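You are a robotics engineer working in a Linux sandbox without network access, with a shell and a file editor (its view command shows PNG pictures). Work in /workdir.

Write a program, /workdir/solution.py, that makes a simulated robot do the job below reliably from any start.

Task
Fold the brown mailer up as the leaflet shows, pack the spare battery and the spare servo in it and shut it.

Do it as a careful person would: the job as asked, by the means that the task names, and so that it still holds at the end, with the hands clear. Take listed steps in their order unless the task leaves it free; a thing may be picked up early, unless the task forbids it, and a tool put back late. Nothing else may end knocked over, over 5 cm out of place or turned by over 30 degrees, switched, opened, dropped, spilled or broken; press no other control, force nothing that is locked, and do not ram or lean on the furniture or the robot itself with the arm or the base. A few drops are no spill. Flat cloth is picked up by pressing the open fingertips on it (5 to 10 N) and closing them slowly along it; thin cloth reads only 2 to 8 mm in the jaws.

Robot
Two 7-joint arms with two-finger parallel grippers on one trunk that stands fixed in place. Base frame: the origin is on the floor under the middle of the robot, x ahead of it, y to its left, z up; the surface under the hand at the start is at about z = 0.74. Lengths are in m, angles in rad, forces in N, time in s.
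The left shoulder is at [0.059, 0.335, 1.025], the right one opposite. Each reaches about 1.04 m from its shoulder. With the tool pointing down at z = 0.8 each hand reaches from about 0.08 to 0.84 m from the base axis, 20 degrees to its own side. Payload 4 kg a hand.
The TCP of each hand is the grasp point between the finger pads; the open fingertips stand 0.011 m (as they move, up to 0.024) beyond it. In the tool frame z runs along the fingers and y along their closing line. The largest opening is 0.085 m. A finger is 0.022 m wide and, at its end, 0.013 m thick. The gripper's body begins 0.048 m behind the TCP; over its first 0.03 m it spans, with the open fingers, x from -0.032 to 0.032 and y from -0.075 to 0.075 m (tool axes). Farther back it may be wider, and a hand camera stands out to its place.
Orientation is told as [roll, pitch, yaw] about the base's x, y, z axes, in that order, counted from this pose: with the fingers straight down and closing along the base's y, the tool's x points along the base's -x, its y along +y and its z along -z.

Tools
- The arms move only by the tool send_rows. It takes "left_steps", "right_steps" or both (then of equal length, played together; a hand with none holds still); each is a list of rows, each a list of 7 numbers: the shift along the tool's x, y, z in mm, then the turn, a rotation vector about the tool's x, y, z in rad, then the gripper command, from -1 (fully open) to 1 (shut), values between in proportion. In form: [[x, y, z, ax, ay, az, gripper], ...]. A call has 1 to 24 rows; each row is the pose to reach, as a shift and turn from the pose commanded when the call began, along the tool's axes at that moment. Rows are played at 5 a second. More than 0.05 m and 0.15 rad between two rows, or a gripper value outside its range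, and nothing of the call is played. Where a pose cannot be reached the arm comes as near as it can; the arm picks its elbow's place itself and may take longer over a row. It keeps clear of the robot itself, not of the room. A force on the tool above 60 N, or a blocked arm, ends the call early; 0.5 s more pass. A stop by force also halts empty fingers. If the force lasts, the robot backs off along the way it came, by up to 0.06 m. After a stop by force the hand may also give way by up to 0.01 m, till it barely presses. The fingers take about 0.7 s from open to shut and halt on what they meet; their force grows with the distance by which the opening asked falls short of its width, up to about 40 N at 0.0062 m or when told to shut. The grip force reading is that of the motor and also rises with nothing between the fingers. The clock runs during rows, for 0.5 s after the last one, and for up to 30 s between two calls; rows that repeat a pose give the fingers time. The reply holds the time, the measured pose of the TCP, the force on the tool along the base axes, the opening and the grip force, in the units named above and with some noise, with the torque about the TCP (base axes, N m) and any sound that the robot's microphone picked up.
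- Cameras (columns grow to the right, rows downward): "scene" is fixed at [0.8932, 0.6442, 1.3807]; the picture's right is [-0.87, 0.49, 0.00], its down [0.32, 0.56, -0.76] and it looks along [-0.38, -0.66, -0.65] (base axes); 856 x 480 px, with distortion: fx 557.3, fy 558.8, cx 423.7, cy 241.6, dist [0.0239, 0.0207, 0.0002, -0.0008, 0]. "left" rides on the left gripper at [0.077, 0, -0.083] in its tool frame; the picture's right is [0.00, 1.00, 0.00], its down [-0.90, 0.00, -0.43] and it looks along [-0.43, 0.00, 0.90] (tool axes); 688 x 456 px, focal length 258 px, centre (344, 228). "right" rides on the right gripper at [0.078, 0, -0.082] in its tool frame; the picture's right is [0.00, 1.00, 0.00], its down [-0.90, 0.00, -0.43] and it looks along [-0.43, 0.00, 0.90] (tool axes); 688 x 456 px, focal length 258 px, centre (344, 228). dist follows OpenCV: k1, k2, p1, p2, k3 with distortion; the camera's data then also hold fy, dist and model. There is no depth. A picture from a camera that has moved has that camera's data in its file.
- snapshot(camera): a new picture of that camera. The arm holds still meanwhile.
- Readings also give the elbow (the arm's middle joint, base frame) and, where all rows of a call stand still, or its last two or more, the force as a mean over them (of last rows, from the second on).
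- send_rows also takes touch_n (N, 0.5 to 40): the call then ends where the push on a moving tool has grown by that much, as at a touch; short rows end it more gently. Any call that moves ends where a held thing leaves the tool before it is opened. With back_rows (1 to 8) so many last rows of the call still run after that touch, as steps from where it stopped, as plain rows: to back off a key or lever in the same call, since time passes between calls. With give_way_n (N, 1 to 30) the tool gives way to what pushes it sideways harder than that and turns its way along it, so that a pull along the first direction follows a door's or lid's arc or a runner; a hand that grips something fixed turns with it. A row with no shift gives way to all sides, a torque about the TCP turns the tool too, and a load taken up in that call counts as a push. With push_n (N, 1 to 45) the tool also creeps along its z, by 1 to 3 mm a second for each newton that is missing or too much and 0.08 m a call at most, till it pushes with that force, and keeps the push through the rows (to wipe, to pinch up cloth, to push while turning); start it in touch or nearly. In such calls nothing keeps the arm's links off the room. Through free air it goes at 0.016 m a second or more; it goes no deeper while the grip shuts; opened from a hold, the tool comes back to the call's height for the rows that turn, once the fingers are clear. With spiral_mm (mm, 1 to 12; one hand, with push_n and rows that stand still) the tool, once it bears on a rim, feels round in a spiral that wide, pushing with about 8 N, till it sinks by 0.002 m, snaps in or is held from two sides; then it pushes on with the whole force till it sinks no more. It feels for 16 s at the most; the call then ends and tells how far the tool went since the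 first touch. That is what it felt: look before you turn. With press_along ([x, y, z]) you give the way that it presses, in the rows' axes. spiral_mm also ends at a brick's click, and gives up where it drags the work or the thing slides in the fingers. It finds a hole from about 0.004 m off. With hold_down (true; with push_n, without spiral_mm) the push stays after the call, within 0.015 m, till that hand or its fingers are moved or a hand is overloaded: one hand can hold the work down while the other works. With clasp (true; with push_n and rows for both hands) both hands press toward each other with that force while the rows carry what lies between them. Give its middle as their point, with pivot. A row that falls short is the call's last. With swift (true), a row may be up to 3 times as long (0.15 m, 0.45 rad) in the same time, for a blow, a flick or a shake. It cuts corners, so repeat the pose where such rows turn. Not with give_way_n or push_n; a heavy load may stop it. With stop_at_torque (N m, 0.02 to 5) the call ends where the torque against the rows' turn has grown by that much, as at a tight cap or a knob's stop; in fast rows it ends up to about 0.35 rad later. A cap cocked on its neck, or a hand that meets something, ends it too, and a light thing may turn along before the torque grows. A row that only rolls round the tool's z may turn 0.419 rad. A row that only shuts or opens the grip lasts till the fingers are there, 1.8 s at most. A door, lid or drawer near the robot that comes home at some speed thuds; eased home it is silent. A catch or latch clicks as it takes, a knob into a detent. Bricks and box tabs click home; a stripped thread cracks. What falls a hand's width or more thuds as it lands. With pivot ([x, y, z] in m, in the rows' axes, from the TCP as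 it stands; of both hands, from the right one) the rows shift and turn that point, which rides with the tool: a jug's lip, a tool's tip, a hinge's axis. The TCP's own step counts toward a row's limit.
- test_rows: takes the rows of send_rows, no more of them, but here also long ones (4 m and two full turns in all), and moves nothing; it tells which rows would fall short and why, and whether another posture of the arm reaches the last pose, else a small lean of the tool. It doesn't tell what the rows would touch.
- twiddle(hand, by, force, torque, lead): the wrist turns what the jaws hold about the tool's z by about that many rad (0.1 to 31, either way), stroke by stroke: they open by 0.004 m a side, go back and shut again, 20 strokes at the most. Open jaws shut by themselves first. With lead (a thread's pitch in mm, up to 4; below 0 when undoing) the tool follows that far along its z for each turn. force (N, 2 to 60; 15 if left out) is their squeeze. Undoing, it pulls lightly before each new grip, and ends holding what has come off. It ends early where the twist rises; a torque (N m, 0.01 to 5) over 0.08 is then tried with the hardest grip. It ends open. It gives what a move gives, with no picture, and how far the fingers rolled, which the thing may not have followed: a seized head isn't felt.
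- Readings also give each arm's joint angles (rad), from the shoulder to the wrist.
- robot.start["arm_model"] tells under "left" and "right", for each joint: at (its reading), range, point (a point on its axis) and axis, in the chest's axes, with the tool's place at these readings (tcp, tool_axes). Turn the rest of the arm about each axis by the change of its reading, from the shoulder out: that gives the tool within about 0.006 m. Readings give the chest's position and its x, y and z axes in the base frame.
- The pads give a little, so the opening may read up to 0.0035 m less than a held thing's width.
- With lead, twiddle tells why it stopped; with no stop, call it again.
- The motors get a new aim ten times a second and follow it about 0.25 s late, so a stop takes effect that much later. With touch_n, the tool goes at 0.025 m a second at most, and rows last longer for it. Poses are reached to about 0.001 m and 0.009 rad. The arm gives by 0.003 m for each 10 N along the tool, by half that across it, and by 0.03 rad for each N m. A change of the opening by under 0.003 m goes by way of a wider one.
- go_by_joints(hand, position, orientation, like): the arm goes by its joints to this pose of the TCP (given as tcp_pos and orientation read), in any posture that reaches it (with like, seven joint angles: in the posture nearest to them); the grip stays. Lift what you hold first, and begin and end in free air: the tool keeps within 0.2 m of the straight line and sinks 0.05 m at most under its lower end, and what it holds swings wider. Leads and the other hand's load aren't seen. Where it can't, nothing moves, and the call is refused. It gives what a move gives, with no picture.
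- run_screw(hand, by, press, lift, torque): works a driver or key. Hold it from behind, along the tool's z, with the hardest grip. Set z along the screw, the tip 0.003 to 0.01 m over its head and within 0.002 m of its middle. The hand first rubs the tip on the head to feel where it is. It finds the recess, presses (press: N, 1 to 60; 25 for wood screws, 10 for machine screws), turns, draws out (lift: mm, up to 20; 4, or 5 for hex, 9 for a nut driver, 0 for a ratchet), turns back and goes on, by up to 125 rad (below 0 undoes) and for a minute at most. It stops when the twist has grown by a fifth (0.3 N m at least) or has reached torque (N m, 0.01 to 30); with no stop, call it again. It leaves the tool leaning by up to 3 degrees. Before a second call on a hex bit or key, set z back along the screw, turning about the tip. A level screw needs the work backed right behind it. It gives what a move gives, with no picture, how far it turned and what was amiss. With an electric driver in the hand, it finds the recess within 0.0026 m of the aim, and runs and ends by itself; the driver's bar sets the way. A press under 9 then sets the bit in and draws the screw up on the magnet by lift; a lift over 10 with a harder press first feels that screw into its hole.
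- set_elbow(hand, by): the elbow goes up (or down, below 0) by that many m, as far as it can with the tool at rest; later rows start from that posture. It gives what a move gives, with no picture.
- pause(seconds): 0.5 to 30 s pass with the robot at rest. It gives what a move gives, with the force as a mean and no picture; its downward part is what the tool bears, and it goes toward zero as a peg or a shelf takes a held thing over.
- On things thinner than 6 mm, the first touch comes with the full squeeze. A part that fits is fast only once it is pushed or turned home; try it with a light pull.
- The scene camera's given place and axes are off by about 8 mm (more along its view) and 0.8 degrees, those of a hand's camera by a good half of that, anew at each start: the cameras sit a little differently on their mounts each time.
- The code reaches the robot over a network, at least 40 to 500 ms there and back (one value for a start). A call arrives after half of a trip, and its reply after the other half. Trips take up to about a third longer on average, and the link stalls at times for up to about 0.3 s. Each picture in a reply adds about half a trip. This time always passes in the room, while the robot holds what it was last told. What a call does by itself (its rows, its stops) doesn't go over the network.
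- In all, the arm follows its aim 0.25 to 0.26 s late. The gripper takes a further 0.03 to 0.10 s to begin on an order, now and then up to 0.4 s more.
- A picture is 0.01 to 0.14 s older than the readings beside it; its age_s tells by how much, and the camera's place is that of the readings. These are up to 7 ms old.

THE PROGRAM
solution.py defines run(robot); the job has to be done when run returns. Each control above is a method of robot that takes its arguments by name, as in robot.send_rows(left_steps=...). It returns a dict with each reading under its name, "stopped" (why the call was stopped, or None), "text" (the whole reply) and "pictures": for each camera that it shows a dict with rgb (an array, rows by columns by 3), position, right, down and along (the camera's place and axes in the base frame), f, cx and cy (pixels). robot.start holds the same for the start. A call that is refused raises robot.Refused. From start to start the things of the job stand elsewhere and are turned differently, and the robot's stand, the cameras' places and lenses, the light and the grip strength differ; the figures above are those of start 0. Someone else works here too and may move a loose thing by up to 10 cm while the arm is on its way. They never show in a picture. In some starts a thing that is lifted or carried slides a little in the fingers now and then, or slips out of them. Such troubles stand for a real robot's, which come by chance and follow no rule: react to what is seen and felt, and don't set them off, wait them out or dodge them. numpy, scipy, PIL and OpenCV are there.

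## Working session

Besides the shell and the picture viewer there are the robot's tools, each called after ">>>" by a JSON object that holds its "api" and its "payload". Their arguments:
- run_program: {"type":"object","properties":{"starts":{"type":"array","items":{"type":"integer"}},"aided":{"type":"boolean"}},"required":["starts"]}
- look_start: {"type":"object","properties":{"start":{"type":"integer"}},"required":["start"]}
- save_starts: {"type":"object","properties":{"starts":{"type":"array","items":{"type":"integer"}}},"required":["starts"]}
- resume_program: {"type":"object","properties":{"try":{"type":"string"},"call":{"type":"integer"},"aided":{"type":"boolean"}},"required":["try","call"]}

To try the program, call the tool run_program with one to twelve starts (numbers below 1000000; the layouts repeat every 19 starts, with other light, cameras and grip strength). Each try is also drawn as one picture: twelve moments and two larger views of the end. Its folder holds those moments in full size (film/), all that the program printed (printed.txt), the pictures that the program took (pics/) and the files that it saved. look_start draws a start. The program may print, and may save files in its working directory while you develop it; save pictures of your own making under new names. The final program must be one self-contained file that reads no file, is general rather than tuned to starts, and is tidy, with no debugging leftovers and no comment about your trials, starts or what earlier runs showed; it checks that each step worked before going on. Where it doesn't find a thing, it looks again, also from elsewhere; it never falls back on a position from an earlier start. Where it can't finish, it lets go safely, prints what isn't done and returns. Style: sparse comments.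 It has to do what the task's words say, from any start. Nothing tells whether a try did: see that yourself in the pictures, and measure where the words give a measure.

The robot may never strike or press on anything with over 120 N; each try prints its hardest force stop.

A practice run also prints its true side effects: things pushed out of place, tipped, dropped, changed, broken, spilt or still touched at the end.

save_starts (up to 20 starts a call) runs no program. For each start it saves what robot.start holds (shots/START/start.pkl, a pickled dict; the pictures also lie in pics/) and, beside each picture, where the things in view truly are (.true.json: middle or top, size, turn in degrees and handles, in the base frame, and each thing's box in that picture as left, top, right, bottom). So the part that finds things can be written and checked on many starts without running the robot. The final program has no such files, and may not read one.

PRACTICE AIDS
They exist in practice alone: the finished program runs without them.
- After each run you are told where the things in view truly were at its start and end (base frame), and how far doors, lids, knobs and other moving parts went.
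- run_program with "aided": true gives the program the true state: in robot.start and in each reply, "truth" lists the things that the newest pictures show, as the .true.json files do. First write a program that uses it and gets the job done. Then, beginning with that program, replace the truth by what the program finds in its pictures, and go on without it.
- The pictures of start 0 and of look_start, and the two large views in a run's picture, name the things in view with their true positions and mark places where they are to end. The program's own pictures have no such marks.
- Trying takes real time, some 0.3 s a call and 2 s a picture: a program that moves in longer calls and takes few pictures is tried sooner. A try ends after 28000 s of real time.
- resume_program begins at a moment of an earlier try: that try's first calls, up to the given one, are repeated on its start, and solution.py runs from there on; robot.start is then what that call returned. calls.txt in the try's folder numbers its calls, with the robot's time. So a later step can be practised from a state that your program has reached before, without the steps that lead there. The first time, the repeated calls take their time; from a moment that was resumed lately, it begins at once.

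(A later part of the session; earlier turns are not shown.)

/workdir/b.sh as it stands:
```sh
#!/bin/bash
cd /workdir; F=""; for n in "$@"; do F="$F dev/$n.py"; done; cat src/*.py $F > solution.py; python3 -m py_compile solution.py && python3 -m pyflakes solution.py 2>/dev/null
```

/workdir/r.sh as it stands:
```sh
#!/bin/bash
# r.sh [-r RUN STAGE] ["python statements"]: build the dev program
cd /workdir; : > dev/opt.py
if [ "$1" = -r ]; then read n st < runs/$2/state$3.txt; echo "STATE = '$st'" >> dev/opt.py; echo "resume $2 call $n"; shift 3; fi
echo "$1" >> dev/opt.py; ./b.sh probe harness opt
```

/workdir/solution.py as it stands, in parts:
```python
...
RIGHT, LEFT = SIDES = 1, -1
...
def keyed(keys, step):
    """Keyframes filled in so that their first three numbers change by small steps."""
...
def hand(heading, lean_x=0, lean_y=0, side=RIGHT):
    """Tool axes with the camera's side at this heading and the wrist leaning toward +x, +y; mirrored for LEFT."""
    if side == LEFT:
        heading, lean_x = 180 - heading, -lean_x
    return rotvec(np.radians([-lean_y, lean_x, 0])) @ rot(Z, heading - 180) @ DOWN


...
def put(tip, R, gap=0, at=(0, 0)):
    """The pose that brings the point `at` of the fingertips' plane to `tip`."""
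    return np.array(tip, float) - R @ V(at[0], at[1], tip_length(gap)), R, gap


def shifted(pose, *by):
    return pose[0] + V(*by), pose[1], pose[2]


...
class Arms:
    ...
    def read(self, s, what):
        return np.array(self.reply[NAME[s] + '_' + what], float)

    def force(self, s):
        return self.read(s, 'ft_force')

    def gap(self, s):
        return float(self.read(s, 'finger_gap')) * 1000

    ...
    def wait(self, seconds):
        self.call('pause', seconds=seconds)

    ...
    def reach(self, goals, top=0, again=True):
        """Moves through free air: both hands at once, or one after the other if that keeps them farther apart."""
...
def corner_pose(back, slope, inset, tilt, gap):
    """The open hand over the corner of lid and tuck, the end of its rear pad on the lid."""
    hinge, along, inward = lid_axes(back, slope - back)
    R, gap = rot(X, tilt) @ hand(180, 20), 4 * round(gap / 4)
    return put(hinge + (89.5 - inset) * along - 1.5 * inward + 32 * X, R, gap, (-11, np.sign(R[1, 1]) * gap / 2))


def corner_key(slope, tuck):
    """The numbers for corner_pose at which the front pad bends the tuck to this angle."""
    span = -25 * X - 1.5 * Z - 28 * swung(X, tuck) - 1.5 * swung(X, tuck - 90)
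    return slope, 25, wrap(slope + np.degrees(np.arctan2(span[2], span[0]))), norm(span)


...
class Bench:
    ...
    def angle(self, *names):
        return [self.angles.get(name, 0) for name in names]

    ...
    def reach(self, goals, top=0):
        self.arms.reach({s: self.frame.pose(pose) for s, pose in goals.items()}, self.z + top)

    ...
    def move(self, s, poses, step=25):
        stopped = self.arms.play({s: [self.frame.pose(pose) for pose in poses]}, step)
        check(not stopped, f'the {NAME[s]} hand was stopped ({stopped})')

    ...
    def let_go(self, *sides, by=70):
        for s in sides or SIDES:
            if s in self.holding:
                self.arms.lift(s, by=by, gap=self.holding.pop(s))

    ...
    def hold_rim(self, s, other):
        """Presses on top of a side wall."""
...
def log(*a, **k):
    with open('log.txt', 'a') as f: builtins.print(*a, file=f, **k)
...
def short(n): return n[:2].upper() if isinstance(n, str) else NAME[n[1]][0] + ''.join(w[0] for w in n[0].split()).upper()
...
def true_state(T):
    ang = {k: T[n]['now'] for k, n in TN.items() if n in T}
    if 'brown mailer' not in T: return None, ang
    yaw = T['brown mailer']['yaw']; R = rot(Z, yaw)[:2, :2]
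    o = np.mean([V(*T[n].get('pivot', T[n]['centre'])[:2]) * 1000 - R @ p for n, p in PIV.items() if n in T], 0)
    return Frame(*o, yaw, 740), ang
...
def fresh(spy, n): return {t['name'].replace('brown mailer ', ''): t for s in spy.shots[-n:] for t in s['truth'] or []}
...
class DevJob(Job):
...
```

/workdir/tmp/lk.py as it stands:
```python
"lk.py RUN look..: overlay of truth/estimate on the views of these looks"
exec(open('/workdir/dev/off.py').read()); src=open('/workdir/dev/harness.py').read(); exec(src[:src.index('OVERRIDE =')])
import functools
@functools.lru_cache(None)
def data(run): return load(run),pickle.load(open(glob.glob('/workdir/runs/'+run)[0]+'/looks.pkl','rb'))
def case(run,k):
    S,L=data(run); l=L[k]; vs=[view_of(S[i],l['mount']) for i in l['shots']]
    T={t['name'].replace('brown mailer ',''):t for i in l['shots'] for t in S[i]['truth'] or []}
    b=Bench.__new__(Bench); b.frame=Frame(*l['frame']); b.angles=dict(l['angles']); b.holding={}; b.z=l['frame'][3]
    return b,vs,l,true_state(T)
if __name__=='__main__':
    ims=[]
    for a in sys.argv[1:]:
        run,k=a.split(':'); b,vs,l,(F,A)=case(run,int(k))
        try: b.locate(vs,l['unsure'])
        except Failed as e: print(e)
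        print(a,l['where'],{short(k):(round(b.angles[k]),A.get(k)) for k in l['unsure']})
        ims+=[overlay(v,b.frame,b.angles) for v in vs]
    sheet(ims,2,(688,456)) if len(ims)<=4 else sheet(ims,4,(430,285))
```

```bash
cd /workdir; cat dev/harness.py; cat tmp/ig.py tmp/pi.py tmp/ed.py
```

```text
import sys, traceback, zlib, base64, copy
TN = {'front': 'front wall', 'back': 'back wall', 'lid': 'lid', 'tuck': 'tuck flap'}
for _s in SIDES:
    for _a, _b in (('front ear', 'front ear'), ('back ear', 'back ear'), ('outer', 'outer wall'), ('top', 'wall top'), ('inner', 'inner wall'), ('wing', 'lid wing')): TN[_a, _s] = NAME[_s] + ' ' + _b
def short(n): return n[:2].upper() if isinstance(n, str) else NAME[n[1]][0] + ''.join(w[0] for w in n[0].split()).upper()
PIV = {'back wall': (0, 46.5), 'front wall': (0, -46.5), 'left outer wall': (-78.3, 0), 'right outer wall': (78.3, 0), 'brown mailer': (0, 0)}
def true_state(T):
    ang = {k: T[n]['now'] for k, n in TN.items() if n in T}
    if 'brown mailer' not in T: return None, ang
    yaw = T['brown mailer']['yaw']; R = rot(Z, yaw)[:2, :2]
    o = np.mean([V(*T[n].get('pivot', T[n]['centre'])[:2]) * 1000 - R @ p for n, p in PIV.items() if n in T], 0)
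    return Frame(*o, yaw, 740), ang
OVERRIDE = True; STOP_AT = None; STATE = None
def fresh(spy, n): return {t['name'].replace('brown mailer ', ''): t for s in spy.shots[-n:] for t in s['truth'] or []}
def where():
    f = sys._getframe(2); out = []
    while f and len(out) < 2:
        if f.f_code.co_name not in ('look', 'confirm', 'arrive', 'move', 'reach', 'attempt', 'run', 'play', 'locate', 'call', 'raise_elbow', 'unwind', 'bear'): out.append('%s:%d' % (f.f_code.co_name, f.f_lineno))
        f = f.f_back
    return out[0] if out else ''
class DevJob(Job):
    looks = []
    def locate(self, views, unsure):
        spy = self.arms.robot; T = fresh(spy, len(views)); F, A = true_state(T); bad = None; t0 = time.process_time()
        self.looks.append(dict(shots=list(range(len(spy.shots) - len(views), len(spy.shots))), frame=(*self.frame.origin[:2], self.frame.yaw, self.z), angles=dict(self.angles), unsure=unsure, mount=copy.deepcopy(self.mount), where=where(), tag=spy.tag))
        pickle.dump(self.looks, open('looks.pkl', 'wb'))
        try: Job.locate(self, views, unsure)
        except Failed as e: bad = e
        msg = '  look%d n=%d %s %s' % (len(self.looks) - 1, spy.n, where(), bad or '')
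        if F: msg += ' (%.0f %.0f %.0f) err %.1f %.1f %.1f' % (*F.origin[:2], F.yaw, *F.from_base(self.frame.origin)[:2], wrap(self.frame.yaw - F.yaw)) + (' TILT %s' % T['brown mailer']['tilt'] if T['brown mailer']['tilt'] > 1 else '')
        else: msg += ' est (%.0f %.0f %.0f)' % (*self.frame.origin[:2], self.frame.yaw); A = A or {k: self.angles[k] for k in unsure if k in self.angles}
        msg += ' | ' + ' '.join('%s%s=%.0f' % ('?' * (k in unsure), short(k), a) + ('[%.0f]' % self.angles.get(k, 0) if abs(a - self.angles.get(k, 0)) > (3 if k in unsure else 8) else '') for k, a in A.items() if abs(a) > 1.5 or k in unsure or abs(self.angles.get(k, 0)) > 8)
        if OVERRIDE and F:
            if bad or F.apart(self.frame) > 4.5: self.frame = F; msg += ' FRAME!'
            for k, a in A.items():
                if abs(a - self.angles.get(k, 0)) > (6 if k in unsure or k == 'back' else 12): self.angles[k] = a; msg += ' %s!' % short(k)
        elif bad: log(msg); raise bad
        log(msg)
    def find_items(self, views):
        try: Job.find_items(self, views)
        except Failed as e:
            log('  ITEMS', e)
            if not OVERRIDE: raise
        T = fresh(self.arms.robot, len(views)); msg = '  items'
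        for k in sorted(ITEMS.keys() - self.packed.keys()):
            t = T.get('spare ' + k)
            if t:
                c = V(*t['centre']) * 1000; e = norm((self.items.get(k, c + 999) - c)[:2]); msg += ' %s %s m%s yaw %.0f tilt %s err %.0f' % (k, c, self.frame.from_base(c)[:2], wrap(t['yaw'] - self.frame.yaw), t['tilt'], e)
                if e > 20 and OVERRIDE: self.items[k] = V(*c[:2], self.z + 12); msg += ' ITEM!'
            else: msg += ' %s %s' % (k, self.items.get(k))
        log(msg)
    def pick(self, s, item, pose):
        t = fresh(self.arms.robot, 1).get('spare ' + item); e = t and (self.items[item] - V(*t['centre']) * 1000, t['yaw'], t['tilt'])
        log('  pick', item, NAME[s], e); Job.pick(self, s, item, pose); log('  picked gap %.1f' % self.arms.gap(s))
    def peer_in(self, item):
        n = len(self.looks); r = Job.peer_in(self, item); t = fresh(self.arms.robot, 2).get('spare ' + item)
        if len(self.looks) > n: log('  peer', item, r, self.packed, self.frame.from_base(self.items[item]), t and (self.frame.from_base(V(*t['centre']) * 1000), wrap(t['yaw'] - self.frame.yaw), t['tilt']))
        return r
    def attempt(self, name, stage, *args):
        spy = self.arms.robot; spy.tag = name + str(list(args)); k = [x[1:] for x in self.stages()].index((stage, *args))
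        log('== %d %s call %d t=%.0f' % (k, spy.tag, spy.moved, spy.last['clock']))
        st = {a: b for a, b in self.__dict__.items() if a != 'arms'}; st['frame'] = self.frame and (*self.frame.origin[:2], self.frame.yaw, self.z)
        st['places'] = [(*f.origin[:2], f.yaw, self.z) for f in getattr(self, 'places', [])]
        st['table'] = self.table and (self.table.inside.astype('i2'), self.table.clear.astype('i2')); st['aim'] = self.arms.aim
        open('state%d.txt' % k, 'w').write('%d %s' % (spy.moved, base64.b64encode(zlib.compress(pickle.dumps((k, st)))).decode()))
        if k == STOP_AT: return False
        ok = Job.attempt(self, name, stage, *args)
        if k == 0 and ok: log('  z %.1f' % self.z, 'places', [f.origin[:2] for f in self.places], 'mount', self.mount)
        return ok
_play = Arms.play
def play(self, paths, step=25, **o):
    h0 = len(self.heard); r = _play(self, paths, step, **o); heard = self.heard[h0:]; f = {s: self.force(s) for s in SIDES}
    if r and 'as was asked' not in r or heard or max(norm(f[s]) for s in paths) > 4 and 'push_n' not in o:
        log('     n=%d %s' % (self.robot.n, where()), ' '.join('%s%s g%.0f' % (NAME[s][0], f[s].round(), self.gap(s)) for s in SIDES if norm(f[s]) > 2.5), (r or '')[:60], heard)
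    return r
Arms.play = play
_call = Arms.call
def call(self, tool, **k):
    if tool in ('go_by_joints', 'set_elbow'): log('     %s %s %s' % (tool, k['hand'], where()), np.degrees(self.read(SIDES[k['hand'] == 'left'], 'joint angles')).round(), end=' ')
    r = _call(self, tool, **k)
    if tool in ('go_by_joints', 'set_elbow'): log(np.degrees(self.read(SIDES[k['hand'] == 'left'], 'joint angles')).round(), r['stopped'] or '')
    return r
Arms.call = call
def print(*a): log('!!', *a); builtins.print(*a)
def run(robot):
    job = DevJob(Spy(robot)); stages = job.stages()
    if STATE:
        k, st = pickle.loads(zlib.decompress(base64.b64decode(STATE))); stages = stages[k:]; job.arms.aim = st.pop('aim')
        tb = Table.__new__(Table); tb.grid = table_grid(st['z'], 4); tb.inside, tb.clear = (x.astype('f4') for x in st['table'])
        job.__dict__.update(st, frame=Frame(*st['frame']), places=[Frame(*p) for p in st['places']], table=tb)
    try:
        while stages and job.attempt(*stages[0]): stages.pop(0)
    except Exception: log(traceback.format_exc()); raise
    job.let_go(); job.arms.robot.snapshot(camera='scene'); T = job.arms.robot.T
    log('END', 'not done: ' + stages[0][0] if stages else 'DONE', 't=%.0f' % job.arms.robot.last['clock'], ' '.join('%s=%.0f' % (short(k), a) for k, a in true_state(T)[1].items()))
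__name__='x'
exec(open('/workdir/tmp/lk.py').read())
s=open('/workdir/src/d_sight.py').read(); s=s[s.index('def find_grip'):s.index('# Each face')].replace("        if score > .5:","        SC.append(score)\n        if score > .5:"); exec(s)
out=[]; ims=[]
for d in sorted(glob.glob('/workdir/runs/'+sys.argv[1])):
    run=os.path.basename(d); S,L=data(run); used={i for l in L for i in l['shots']}; M=L[-1]['mount']
    for i,sh in enumerate(S):
        if i<6 or i in used: continue
        v=view_of(sh,M)
        for item in ITEMS:
            t=thing(sh['truth'],'spare '+item)
            if not t: continue
            c=V(*t['centre'])*1000; tip=pose_of(sh['reply'],v.side)[0]
            if norm((c-tip)[:2])>95: continue
            SC=[]; r=find_grip(v,item,V(*c[:2]+(9,-7),c[2]+3)); e=r and norm((r[0].to_base((0,r[1],0))-c)[:2])
            out.append((round(SC[0],2),item,run[4:],i,e and round(e,1),sh['tag'][:7]))
for item in ITEMS:
    o=sorted(x for x in out if x[1]==item); print(item,len(o),'median',o[len(o)//2][0],'max err',max(x[4] or 0 for x in o))
    for x in o[:5]: print('  ',*x)
__name__='x'
exec(open('/workdir/tmp/lk.py').read())
ims=[]
for a in sys.argv[1:]:
    run,k=a.split(':'); b,vs,l,(F,A)=case(run,int(k)); spread={n:5 for n,a in b.angles.items() if a and n[0]!='top'}
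    f,_,sh=fit(vs,b.frame,b.angles,spread); print(a,'first fit err %.1f share %.2f'%(f.apart(F),sh),'prior err %.1f'%b.frame.apart(F),{short(k):round(v) for k,v in b.angles.items()})
    b.locate(vs,l['unsure']); v=view_of(data(run)[0][l['shots'][0]+1],l['mount']); print(b.frame.apart(F))
    ims+=[overlay(vs[0],b.frame,b.angles),overlay(v,F,b.angles)]
sheet(ims,2,(600,398))
def edit(f,*pairs):
    import glob
    p=glob.glob('/workdir/src/%s*.py'%f)[0] if len(f)==1 else f; s=open(p).read()
    for a,b in zip(pairs[::2],pairs[1::2]):
        if isinstance(a,tuple):
            i=s.index(a[0]); j=s.index(a[1],i); s=s[:i]+b+s[j:]
        else:
            assert s.count(a)==1,(s.count(a),a); s=s.replace(a,b)
    open(p,'w').write(s)
```

```bash
cd /workdir; cat tmp/keys.py tmp/lid.py tmp/lk.py; python3 tmp/lid.py '061*'; sed -n '/== 15/,$p' runs/061_start50/log.txt
```

```text
exec(open('/workdir/dev/off.py').read())
back,lid=90.3,.2
keys = [(back + lid, 15, 0, 80), (115, 20, -6, 80), (145, 25, -14, 80), (145, 25, -13, 56), corner_key(144, 75),
                corner_key(143, 95), corner_key(143, 113), corner_key(158, 113), (158, 25, 15, 48), (170, 28, 5, 52), (184, 30, 0, 56)]
K=[key for pair in zip(keys, keys[1:]) for key in keyed(pair, 6)]
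print(np.array(keys)); print(len(K),[tuple(int(x) for x in k) for k in K])
__name__='x'
exec(open('/workdir/tmp/lk.py').read())
for d in sorted(glob.glob('/workdir/runs/'+sys.argv[1])):
    run=os.path.basename(d); L=data(run)[1]
    for k,l in enumerate(L):
        if l['tag'].startswith('shutting') and l['where'].startswith('inspect'):
            b,vs,m,(F,A)=case(run,k-1); b.holding={1:0}; b.locate(vs,m['unsure'])
            print(run,k-1,'err',F.from_base(b.frame.origin)[:2],'%.1f'%wrap(b.frame.yaw-F.yaw),' '.join('%s %.1f[%.1f]'%(short(n),A.get(n,np.nan),b.angles.get(n,0)) for n in ('front','back','lid','tuck',('wing',1),('wing',-1))))
"lk.py RUN look..: overlay of truth/estimate on the views of these looks"
exec(open('/workdir/dev/off.py').read()); src=open('/workdir/dev/harness.py').read(); exec(src[:src.index('OVERRIDE =')])
import functools
@functools.lru_cache(None)
def data(run): return load(run),pickle.load(open(glob.glob('/workdir/runs/'+run)[0]+'/looks.pkl','rb'))
def case(run,k):
    S,L=data(run); l=L[k]; vs=[view_of(S[i],l['mount']) for i in l['shots']]
    T={t['name'].replace('brown mailer ',''):t for i in l['shots'] for t in S[i]['truth'] or []}
    b=Bench.__new__(Bench); b.frame=Frame(*l['frame']); b.angles=dict(l['angles']); b.holding={}; b.z=l['frame'][3]
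    return b,vs,l,true_state(T)
if __name__=='__main__':
    ims=[]
    for a in sys.argv[1:]:
        run,k=a.split(':'); b,vs,l,(F,A)=case(run,int(k))
        try: b.locate(vs,l['unsure'])
        except Failed as e: print(e)
        print(a,l['where'],{short(k):(round(b.angles[k]),A.get(k)) for k in l['unsure']})
        ims+=[overlay(v,b.frame,b.angles) for v in vs]
    sheet(ims,2,(688,456)) if len(ims)<=4 else sheet(ims,4,(430,285))
061_start38 65 err [ 0.1 -0.6] -0.5 FR 89.6[88.7] BA 91.3[89.7] LI -1.1[1.1] TU 54.8[55.6] rW 97.8[97.9] lW 93.7[93.5]
061_start39 60 err [ 0.5 -0.6] 0.0 FR 89.7[88.7] BA 91.1[89.4] LI -0.9[1.6] TU 55.1[55.1] rW 96.0[94.4] lW 96.5[95.9]
061_start42 61 err [-0.4 -0.3] -0.4 FR 89.7[88.3] BA 90.4[89.0] LI -0.8[1.2] TU 55.5[55.5] rW 93.8[94.0] lW 96.2[95.8]
061_start43 64 err [ 0.4 -0.5] 0.1 FR 89.8[88.2] BA 91.4[90.3] LI 0.1[1.8] TU 54.1[54.6] rW 93.9[94.4] lW 98.5[108.0]
061_start46 63 err [-0.2 -0.7] -0.4 FR 89.6[88.3] BA 91.3[90.6] LI -0.9[0.2] TU 55.0[55.9] rW 95.7[96.0] lW 94.5[96.6]
061_start48 61 err [0.7 0.4] -0.1 FR 89.9[87.3] BA 90.4[88.6] LI -1.2[2.1] TU 52.6[52.7] rW 95.0[94.0] lW 97.0[93.6]
061_start49 61 err [-0.8 -0.1] -0.3 FR 89.7[88.6] BA 91.3[89.9] LI -1.1[0.9] TU 54.6[55.1] rW 96.2[95.9] lW 95.8[95.0]
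061_start50 61 err [-0.2 -0.7] 0.1 FR 90.1[88.7] BA 91.4[90.3] LI -1.2[0.2] TU 52.1[53.0] rW 95.8[108.0] lW 96.2[112.2]
061_start50 65 err [-0.5 -1.4] 0.5 FR 84.7[84.5] BA 91.4[89.8] LI 51.1[53.6] TU 44.7[42.5] rW 95.7[108.0] lW 96.2[112.4]
061_start51 66 err [ 0.3 -0.2] -0.1 FR 89.5[87.8] BA 91.4[90.0] LI -0.9[1.5] TU 53.8[54.4] rW 96.7[96.3] lW 95.8[93.9]
061_start52 60 err [0.1 0.2] -0.0 FR 89.7[88.0] BA 91.4[90.1] LI -0.8[0.9] TU 53.9[55.4] rW 97.8[96.2] lW 94.3[93.3]
061_start53 61 err [ 0.4 -0.9] 0.1 FR 89.6[88.3] BA 91.2[90.0] LI -1.0[0.4] TU 54.5[52.0] rW 94.7[108.0] lW 95.5[92.6]
061_start55 71 err [ 0.1 -0.4] 0.2 FR 90.0[88.5] BA 91.2[89.8] LI -1.4[0.9] TU 53.5[54.3] rW 97.1[95.9] lW 95.6[95.8]
== 15 shutting the lid[] call 371 t=772
  look61 n=376 hold_rim:1066  (450 12 -92) err -0.2 -0.7 0.1 | FR=90 BA=91 TU=52 rT=94 rW=96[108] lFE=90 lBE=90 lO=90 lT=94 lI=85 lW=96[112]
     n=380 shut_lid:1473 r[ 2. -1. 10.] g58 l[-2.  1. 34.] g0  
  look62 n=389 inspect:967  (450 13 -92) err 0.4 -1.0 0.2 | TU=45[88] rFE=89 rO=90 rT=94 rI=85 rW=96[108] lFE=89 lBE=89 lO=90 lT=94 lI=85 lW=96[112]
!! shutting the lid: the lid did not stay shut
  look63 n=394 overview:961  (450 13 -92) err -0.2 -1.2 0.5 | ?LI=51 ?TU=45 rBE=89[81] rO=90 rT=94 rI=85 rW=96[108] lBE=89 lO=90 lT=94 lI=85 lW=96[112]
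  look64 n=397 hold_rim:1068  (450 13 -92) err -0.6 -1.3 0.6 | FR=85 BA=91 LI=51 TU=45 rT=94 rW=96[108] lFE=89 lBE=89 lO=90 lT=94 lI=85 lW=96[112]
  look65 n=401 hold_rim:1072  (451 13 -92) err -0.5 -1.4 0.5 | FR=85 BA=91 LI=51 TU=45 rT=94 rW=96[108] lFE=90 lBE=90 lO=90 lT=94 lI=85 lW=96[112]
     n=404 shut_lid:1473 r[-1. -1.  4.] g57 l[-7.  3. 33.] g0  
  look66 n=413 inspect:967  (449 13 -91) err 0.4 -0.7 0.1 | rFE=89 rBE=89[81] rO=89 rT=94 rI=86 rW=96[108] lFE=89 lBE=89 lO=89 lT=94 lI=85 lW=96[112]
END DONE t=876 FR=85 BA=85 LI=98 TU=80 rFE=89 rBE=89 rO=89 rT=94 rI=86 rW=96 lFE=89 lBE=89 lO=89 lT=94 lI=85 lW=96
```

```bash
cd /workdir; python3 tmp/keys.py; cat dev/probe.py | head -60
```

```text
[[ 90.5  15.    0.   80. ]
 [115.   20.   -6.   80. ]
 [145.   25.  -14.   80. ]
 [145.   25.  -13.   56. ]
 [144.   25.    3.9  43.9]
 [143.   25.   13.8  38.1]
 [143.   25.   24.   31.9]
 [158.   25.   39.   31.9]
 [158.   25.   15.   48. ]
 [170.   28.    5.   52. ]
 [184.   30.    0.   56. ]]
51 [(90, 15, 0, 80), (94, 15, -1, 80), (98, 16, -2, 80), (102, 17, -3, 80), (106, 18, -4, 80), (110, 19, -5, 80), (115, 20, -6, 80), (115, 20, -6, 80), (118, 20, -7, 80), (122, 21, -8, 80), (126, 21, -9, 80), (130, 22, -10, 80), (133, 23, -11, 80), (137, 23, -12, 80), (141, 24, -13, 80), (145, 25, -14, 80), (145, 25, -14, 80), (145, 25, -13, 56), (145, 25, -13, 56), (144, 25, -7, 51), (144, 25, -1, 47), (144, 25, 3, 43), (144, 25, 3, 43), (143, 25, 8, 40), (143, 25, 13, 38), (143, 25, 13, 38), (143, 25, 18, 34), (143, 25, 24, 31), (143, 25, 24, 31), (146, 25, 27, 31), (149, 25, 30, 31), (152, 25, 33, 31), (155, 25, 36, 31), (158, 25, 39, 31), (158, 25, 39, 31), (158, 25, 34, 35), (158, 25, 29, 38), (158, 25, 24, 41), (158, 25, 19, 44), (158, 25, 15, 48), (158, 25, 15, 48), (160, 25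, 13, 48), (162, 26, 11, 49), (165, 26, 9, 50), (167, 27, 7, 51), (170, 28, 5, 52), (170, 28, 5, 52), (173, 28, 3, 53), (177, 29, 2, 54), (180, 29, 1, 55), (184, 30, 0, 56)]
import builtins, pickle, time
np.set_printoptions(precision=1, suppress=True, linewidth=200)
def log(*a, **k):
    with open('log.txt', 'a') as f: builtins.print(*a, file=f, **k)
class Spy:
    "dev only: records replies, truth and the hands' poses per picture"
    def __init__(s, robot): s.r = robot; s.start = robot.start; s.Refused = robot.Refused; s.last = robot.start; s.shots = []; s.T = {}; s.n = 0; s.moved = 0; s.tag = ''; s.note(robot.start)
    def note(s, r):
        for t in r.get('truth') or []: s.T[t['name'].replace('brown mailer ', '')] = dict(t, at=s.last['clock'])
    def __getattr__(s, name):
        def call(**kw):
            r = getattr(s.r, name)(**kw); s.n += 1
            if name == 'snapshot':
                s.note(r); cam = kw['camera']
                s.shots.append(dict(cam=cam, n=s.n, tag=s.tag, truth=r.get('truth'), pic={k: v for k, v in r['pictures'][cam].items() if k != 'rgb'},
                                    reply={k: v for k, v in s.last.items() if k not in ('pictures', 'text', 'truth', 'arm_model')}))
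                pickle.dump(s.shots, open('shots.pkl', 'wb'))
            else:
                s.last = r; s.moved = s.n if name == "send_rows" else s.moved
                open('replies.txt', 'a').write('--- %d %s %s %s\n%s\n' % (s.n, s.tag, name, {k: (len(v) if k.endswith('steps') else v) for k, v in kw.items()}, r['text']))
            return r
        return call
```

```bash
cd /workdir; for r in 50 49 48 52; do echo "== $r"; awk '/shutting the lid/{p=1} p' runs/061_start$r/replies.txt | grep -E '^---|right_finger_gap|right_grasp|right_ft_force|heard|^clock' | tr '\n' ' ' | sed 's/--- /\n/g' | cut -c1-220 | sed -n 2,12p; done
```

```text
== 50
374 shutting the lid[] send_rows {'right_steps': 5} clock: 774.1 right_ft_force: [0.2, 1.2, -0.5] right_finger_gap: 0.0799 right_grasp_force: 0.1 
377 shutting the lid[] send_rows {'right_steps': 5} clock: 776.8 right_ft_force: [-1.0, -0.3, 0.5] right_finger_gap: 0.0799 right_grasp_force: 0.2 
378 shutting the lid[] send_rows {'right_steps': 24} clock: 782.2 right_ft_force: [0.5, 1.1, 0.9] right_finger_gap: 0.0489 right_grasp_force: 0.2 
379 shutting the lid[] send_rows {'right_steps': 24} clock: 787.6 right_ft_force: [0.1, 1.0, 2.5] right_finger_gap: 0.052 right_grasp_force: 1.1 
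380 shutting the lid[] send_rows {'right_steps': 6} clock: 789.4 right_ft_force: [1.9, -1.0, 9.8] right_finger_gap: 0.0583 right_grasp_force: 2.9 
381 shutting the lid[] pause {'seconds': 8} clock: 797.9 right_ft_force: [2.7, -1.4, 8.4] right_finger_gap: 0.0583 right_grasp_force: 2.7 
382 shutting the lid[] send_rows {'right_steps': 9} clock: 800.3 right_ft_force: [-0.5, 0.8, 0.3] right_finger_gap: 0.0565 right_grasp_force: 0.0 
383 shutting the lid[] send_rows {'left_steps': 8} clock: 803.1 right_ft_force: [-0.3, -0.1, 0.5] right_finger_gap: 0.0565 right_grasp_force: 0.1 
384 shutting the lid[] pause {'seconds': 3} clock: 806.7 right_ft_force: [0.8, 0.6, 0.3] right_finger_gap: 0.0565 right_grasp_force: 0.1 
385 shutting the lid[] send_rows {'right_steps': 24} clock: 812.8 right_ft_force: [0.7, 0.2, 0.2] right_finger_gap: 0.0804 right_grasp_force: 0.1 
386 shutting the lid[] send_rows {'right_steps': 5} clock: 814.4 right_ft_force: [-0.3, -0.6, -0.4] right_finger_gap: 0.083 right_grasp_force: 0.1 
== 49
380 shutting the lid[] send_rows {'right_steps': 5} clock: 954.4 right_ft_force: [-0.1, 0.2, 0.0] right_finger_gap: 0.0809 right_grasp_force: 0.1 
383 shutting the lid[] send_rows {'right_steps': 5} clock: 958.0 right_ft_force: [-0.5, 0.9, 0.0] right_finger_gap: 0.0809 right_grasp_force: 0.0 
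384 shutting the lid[] send_rows {'right_steps': 24} clock: 963.8 right_ft_force: [0.6, 0.4, 1.1] right_finger_gap: 0.0485 right_grasp_force: 0.3 
385 shutting the lid[] send_rows {'right_steps': 24} clock: 969.7 right_ft_force: [-0.6, -0.5, 2.9] right_finger_gap: 0.0523 right_grasp_force: 0.7 
386 shutting the lid[] send_rows {'right_steps': 6} clock: 971.9 right_ft_force: [-0.9, -0.8, 4.1] right_finger_gap: 0.0568 right_grasp_force: 0.9 
387 shutting the lid[] pause {'seconds': 8} clock: 980.9 right_ft_force: [-0.1, -0.6, 4.3] right_finger_gap: 0.0568 right_grasp_force: 0.8 
388 shutting the lid[] send_rows {'right_steps': 9} clock: 983.6 right_ft_force: [0.8, 0.3, -0.1] right_finger_gap: 0.0562 right_grasp_force: 0.1 
389 shutting the lid[] send_rows {'left_steps': 8} clock: 986.6 right_ft_force: [0.1, -0.7, -0.5] right_finger_gap: 0.0562 right_grasp_force: 0.0 
390 shutting the lid[] pause {'seconds': 3} clock: 990.5 right_ft_force: [-0.1, 0.2, -0.2] right_finger_gap: 0.0562 right_grasp_force: 0.1 
391 shutting the lid[] send_rows {'right_steps': 24} clock: 997.4 right_ft_force: [0.2, -0.3, 1.0] right_finger_gap: 0.0798 right_grasp_force: 0.0 
392 shutting the lid[] send_rows {'right_steps': 5} clock: 999.3 right_ft_force: [0.2, -0.3, 0.1] right_finger_gap: 0.0836 right_grasp_force: 0.0 
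== 48
387 shutting the lid[] send_rows {'right_steps': 5} clock: 839.7 right_ft_force: [-0.8, 0.3, 0.5] right_finger_gap: 0.0805 right_grasp_force: 0.1 
390 shutting the lid[] send_rows {'right_steps': 5} clock: 842.2 right_ft_force: [-0.2, 0.7, 0.1] right_finger_gap: 0.0805 right_grasp_force: 0.1 
391 shutting the lid[] send_rows {'right_steps': 24} clock: 847.7 right_ft_force: [0.8, 1.3, 1.7] right_finger_gap: 0.048 right_grasp_force: 0.3 
392 shutting the lid[] send_rows {'right_steps': 24} clock: 853.2 right_ft_force: [-1.3, -0.8, 3.4] right_finger_gap: 0.0526 right_grasp_force: 0.4 
393 shutting the lid[] send_rows {'right_steps': 6} clock: 855.1 right_ft_force: [-0.9, -0.9, 3.1] right_finger_gap: 0.0565 right_grasp_force: 0.2 
394 shutting the lid[] pause {'seconds': 8} clock: 863.7 right_ft_force: [-0.6, -1.4, 3.0] right_finger_gap: 0.0565 right_grasp_force: 0.7 
395 shutting the lid[] send_rows {'right_steps': 9} clock: 866.2 right_ft_force: [-0.3, 0.2, -0.7] right_finger_gap: 0.0561 right_grasp_force: 0.0 
396 shutting the lid[] send_rows {'left_steps': 8} clock: 868.8 right_ft_force: [0.6, -0.9, 0.6] right_finger_gap: 0.0561 right_grasp_force: 0.0 
397 shutting the lid[] pause {'seconds': 3} clock: 872.5 right_ft_force: [0.8, 0.3, 0.6] right_finger_gap: 0.0561 right_grasp_force: 0.0 
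398 shutting the lid[] send_rows {'right_steps': 24} clock: 878.8 right_ft_force: [0.5, -0.8, 0.4] right_finger_gap: 0.0796 right_grasp_force: 0.0 
399 shutting the lid[] send_rows {'right_steps': 5} clock: 880.5 right_ft_force: [-0.2, 0.5, 0.4] right_finger_gap: 0.0836 right_grasp_force: 0.0 
== 52
360 shutting the lid[] send_rows {'right_steps': 5} clock: 811.9 right_ft_force: [0.2, -0.8, -0.3] right_finger_gap: 0.0805 right_grasp_force: 0.1 
363 shutting the lid[] send_rows {'right_steps': 5} clock: 814.8 right_ft_force: [-0.2, -0.1, 0.0] right_finger_gap: 0.0805 right_grasp_force: 0.0 
364 shutting the lid[] send_rows {'right_steps': 24} clock: 821.1 right_ft_force: [-0.6, -1.6, 2.2] right_finger_gap: 0.0478 right_grasp_force: 0.8 
365 shutting the lid[] send_rows {'right_steps': 24} clock: 826.7 right_ft_force: [-0.7, -0.6, 3.1] right_finger_gap: 0.0522 right_grasp_force: 0.4 
366 shutting the lid[] send_rows {'right_steps': 6} clock: 828.6 right_ft_force: [-0.5, -0.1, 5.2] right_finger_gap: 0.0562 right_grasp_force: 1.4 
367 shutting the lid[] pause {'seconds': 8} clock: 837.3 right_ft_force: [-0.6, 0.1, 5.2] right_finger_gap: 0.0562 right_grasp_force: 1.1 
368 shutting the lid[] send_rows {'right_steps': 9} clock: 839.9 right_ft_force: [0.6, -0.1, -1.0] right_finger_gap: 0.0557 right_grasp_force: 0.1 
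369 shutting the lid[] send_rows {'left_steps': 8} clock: 843.1 right_ft_force: [-0.5, -0.4, 0.0] right_finger_gap: 0.0557 right_grasp_force: 0.0 
370 shutting the lid[] pause {'seconds': 3} clock: 846.9 right_ft_force: [-0.3, 0.1, -0.7] right_finger_gap: 0.0557 right_grasp_force: 0.1 
371 shutting the lid[] send_rows {'right_steps': 24} clock: 853.5 right_ft_force: [-0.4, -0.7, 0.2] right_finger_gap: 0.08 right_grasp_force: 0.0 
372 shutting the lid[] send_rows {'right_steps': 5} clock: 855.2 right_ft_force: [0.5, -0.3, 0.2] right_finger_gap: 0.0841 right_grasp_force: 0.1 
```

```bash
cd /workdir; cat > dev/x1.py <<'EOF'
def truth_now(self, tag):
    spy = self.arms.robot; spy.snapshot(camera='scene'); T = fresh(spy, 1); F, A = true_state(T)
    log('   %-28s' % tag, 'g%.1f gf%.1f f%s' % (self.arms.gap(RIGHT), self.arms.read(RIGHT, 'grasp_force'), self.arms.force(RIGHT)), ' '.join('%s=%.1f' % (short(k), A[k]) for k in ('front', 'back', 'lid', 'tuck', ('wing', 1), ('wing', -1)) if k in A))
def shut_lid(self):
    self.doubt = {'lid': (0, 100), 'tuck': (30, 100)}
    self.hold_rim(LEFT, put((130, 0, 260), hand(180, 20), 80))
    back, lid = self.angle('back', 'lid'); log('est', back, lid)
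    keys = [(back + lid, 15, 0, 80), (115, 20, -6, 80), (145, 25, -14, 80), (145, 25, -13, 56), corner_key(144, 75),
            corner_key(143, 95), corner_key(143, TK), corner_key(150, TK), corner_key(158, TK), (158, 25, 15, 48), (170, 28, 5, 52), (184, 30, 0, 56)]
    p0 = corner_pose(back, *keys[0])
    self.reach({RIGHT: shifted(p0, 0, 8, 70)})
    self.move(RIGHT, [shifted(p0, 0, 8, 0)])
    for pair in zip(keys, keys[1:]):
        path = [corner_pose(back, *key) for key in keyed(pair, 6)]
        self.move(RIGHT, path); truth_now(self, str(np.round(pair[1])))
    self.arms.wait(8)
    self.move(RIGHT, [shifted(path[-1], 0, 0, z) for z in (3, 6, 9, 12, 16, 24, 40, 80)]); truth_now(self, 'up')
    self.let_go()
    self.arms.wait(20); truth_now(self, 'end')
DevJob.shut_lid = shut_lid
EOF
./r.sh -r 061_start50 15 "OVERRIDE=False; TK=113
$(cat dev/x1.py)"; ls -la solution.py; tail -3 runs/061_start50/calls.txt; sed -n 369,373p runs/061_start50/calls.txt
```

```text
resume 061_start50 call 371
-rw-r--r-- 1 agent agent 134681 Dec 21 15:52 solution.py
412 876.2 s snapshot
413 876.3 s snapshot
414 877.1 s snapshot
369 763.4 s send_rows
370 768.9 s send_rows
371 771.6 s send_rows
372 771.7 s snapshot
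373 771.9 s snapshot
```

>>> {"api": "resume_program", "payload": {"try": "061_start50", "call": 371, "aided": true}}

```text
start 50: the program ran to its end; ended at 826 s after 34 calls; force stops 0; side effects: none; picture: runs/062_start50/film.png
truly, at the start (base frame, m): brown mailer middle [0.492, 0.153, 0.741], turned -64.0 degrees; spare battery middle [0.541, -0.124, 0.748], turned -129.0 degrees; brown mailer inside top [0.496, 0.155, 0.743], turned -64.0 degrees; spare servo middle [0.386, -0.077, 0.749], turned -43.0 degrees; brown mailer left back ear middle [0.514, 0.27, 0.741], turned to 0.0 degrees (shut 90.0, open 0.0); brown mailer left outer wall middle [0.445, 0.247, 0.741], turned to -0.0 degrees (shut 90.0, open 0.0); brown mailer back wall middle [0.558, 0.186, 0.741], turned to -0.0 degrees (shut 90.0, open 0.0); brown mailer left wall top middle [0.432, 0.274, 0.741], turned to -0.0 degrees (shut 90.0, open 0.0); brown mailer left inner wall middle [0.419, 0.3, 0.741], turned to -0.0 degrees (shut 90.0, open 0.0); brown mailer left front ear middle [0.386, 0.206, 0.741], turned to -0.0 degrees (shut 90.0, open 0.0); brown mailer left lid wing middle [0.583, 0.295, 0.741], turned to 0.0 degrees (shut 90.0, open 0.0); brown mailer front wall middle [0.427, 0.121, 0.741], turned to 0.0 degrees (shut 90.0, open 0.0); brown mailer lid middle [0.621, 0.218, 0.741], turned to -0.0 degrees (shut 90.0, open 0.0); brown mailer right back ear middle [0.598, 0.1, 0.741], turned to 0.0 degrees (shut 90.0, open 0.0); brown mailer right outer wall middle [0.539, 0.059, 0.741], turned to -0.0 degrees (shut 90.0, open 0.0); brown mailer right lid wing middle [0.66, 0.141, 0.741], turned to 0.0 degrees (shut 90.0, open 0.0)
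truly, at the end (base frame, m): brown mailer middle [0.454, 0.015, 0.741], turned -93.0 degrees; spare battery middle [0.456, 0.039, 0.751], turned -2.0 degrees; brown mailer inside top [0.458, 0.014, 0.743], turned -93.0 degrees; spare servo middle [0.454, -0.013, 0.752], turned 87.0 degrees; brown mailer tuck flap middle [0.405, 0.017, 0.844], turned to 47.1 degrees (shut 90.0, open 0.0); brown mailer left lid wing middle [0.454, 0.079, 0.807], turned to 97.2 degrees (shut 90.0, open 0.0); brown mailer lid middle [0.463, 0.014, 0.822], turned to 51.5 degrees (shut 90.0, open 0.0); brown mailer left wall top middle [0.457, 0.09, 0.794], turned to 94.0 degrees (shut 90.0, open 0.0); brown mailer right lid wing middle [0.449, -0.051, 0.807], turned to 94.9 degrees (shut 90.0, open 0.0); brown mailer right wall top middle [0.45, -0.061, 0.794], turned to 93.7 degrees (shut 90.0, open 0.0); brown mailer left outer wall middle [0.457, 0.093, 0.768], turned to 89.5 degrees (shut 90.0, open 0.0); brown mailer left inner wall middle [0.457, 0.086, 0.768], turned to 85.2 degrees (shut 90.0, open 0.0); brown mailer front wall middle [0.408, 0.017, 0.768], turned to 91.2 degrees (shut 90.0, open 0.0); brown mailer right inner wall middle [0.45, -0.057, 0.768], turned to 85.5 degrees (shut 90.0, open 0.0); brown mailer right outer wall middle [0.45, -0.064, 0.768], turned to 89.5 degrees (shut 90.0, open 0.0); brown mailer back wall middle [0.499, 0.013, 0.768], turned to 91.4 degrees (shut 90.0, open 0.0)
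truly, parts that move: brown mailer left back ear turns from 90 (shut) to 0 (open) degrees: 0 at the start, 0 to 158.1 on the way, 90 at the end; brown mailer left outer wall turns from 90 (shut) to 0 (open) degrees: -0 at the start, -0.2 to 90.6 on the way, 89.5 at the end; brown mailer back wall turns from 90 (shut) to 0 (open) degrees: -0 at the start, -0.1 to 133.6 on the way, 91.4 at the end; brown mailer left wall top turns from 90 (shut) to 0 (open) degrees: -0 at the start, -0 to 94.8 on the way, 94 at the end; brown mailer left inner wall turns from 90 (shut) to 0 (open) degrees: -0 at the start, -0 to 110.5 on the way, 85.2 at the end; brown mailer left front ear turns from 90 (shut) to 0 (open) degrees: -0 at the start, -25.3 to 160.3 on the way, 90 at the end; brown mailer left lid wing turns from 90 (shut) to 0 (open) degrees: 0 at the start, 0 to 164.9 on the way, 97.2 at the end; brown mailer front wall turns from 90 (shut) to 0 (open) degrees: 0 at the start, 0 to 145.3 on the way, 91.2 at the end
```

```bash
cd /workdir; cat runs/062_start50/log.txt
```

```text
== 15 shutting the lid[] call 0 t=766
  look0 n=3 hold_rim:1066  (454 14 -94) err -0.2 -0.9 0.1 | FR=90 BA=91 TU=50 rT=94 rW=95[108] lFE=90 lBE=90 lO=90 lT=94 lI=85 lW=97[112]
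est 90.66879477950205 -0.0036068965191063456
   [115  20  -6  80]            g81.1 gf1.5 f[2.2 1.4 1.8] FR=89.7 BA=91.5 LI=21.4 TU=49.6 rW=95.0 lW=97.3
   [145  25 -14  80]            g80.7 gf0.3 f[0.  0.  2.4] FR=89.7 BA=91.5 LI=51.7 TU=49.5 rW=95.0 lW=97.3
   [145  25 -13  56]            g56.3 gf0.3 f[-0.2  0.2  2.2] FR=89.7 BA=91.4 LI=52.1 TU=49.5 rW=94.9 lW=97.3
   [144.  25.   4.  44.]        g44.3 gf0.8 f[-0.6 -0.3  2. ] FR=89.7 BA=91.4 LI=52.7 TU=68.1 rW=94.9 lW=97.3
   [143.  25.  14.  38.]        g40.9 gf0.8 f[-1.2  0.7  2.4] FR=89.7 BA=91.4 LI=52.7 TU=83.5 rW=94.9 lW=97.3
   [143.  25.  24.  32.]        g32.3 gf1.2 f[-1.9  1.2  1.6] FR=89.7 BA=91.1 LI=52.2 TU=102.4 rW=94.9 lW=97.3
   [150.  25.  31.  32.]        g32.3 gf1.1 f[-2.6 -0.5  2.7] FR=89.7 BA=91.0 LI=59.0 TU=103.8 rW=94.9 lW=97.2
     n=20 shut_lid:1671 r[-4. -3. 16.] g36 l[-1.  1. 35.] g0  
   [158.  25.  39.  32.]        g36.5 gf9.5 f[-3.8 -2.7 16.2] FR=91.5 BA=91.4 LI=58.2 TU=107.0 rW=94.9 lW=97.2
   [158  25  15  48]            g48.1 gf0.3 f[-0.6 -0.8  2. ] FR=90.5 BA=91.4 LI=65.9 TU=63.7 rW=94.9 lW=97.2
   [170  28   5  52]            g52.0 gf0.4 f[-1.  -1.6  2.3] FR=90.5 BA=91.4 LI=78.1 TU=59.4 rW=94.9 lW=97.2
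     n=26 shut_lid:1671 r[2. 0. 9.] g58 l[-2.  1. 36.] g0  
   [184  30   0  56]            g58.0 gf2.3 f[1.7 0.1 8.6] FR=90.5 BA=91.5 LI=85.4 TU=46.4 rW=94.9 lW=97.2
   up                           g55.9 gf0.0 f[-0.6  0.3 -0.4] FR=91.2 BA=91.4 LI=51.8 TU=47.1 rW=94.9 lW=97.2
   end                          g55.9 gf0.0 f[ 0.7 -0.7  0.8] FR=91.2 BA=91.4 LI=51.5 TU=47.1 rW=94.9 lW=97.2
END DONE t=825 FR=91 BA=91 LI=52 TU=47 rO=90 rT=94 rI=86 rW=95 lFE=90 lBE=90 lO=90 lT=94 lI=85 lW=97
```

```bash
cd /workdir; ./r.sh -r 061_start50 15 "OVERRIDE=False; TK=126
$(cat dev/x1.py)"
```

```text
resume 061_start50 call 371
```

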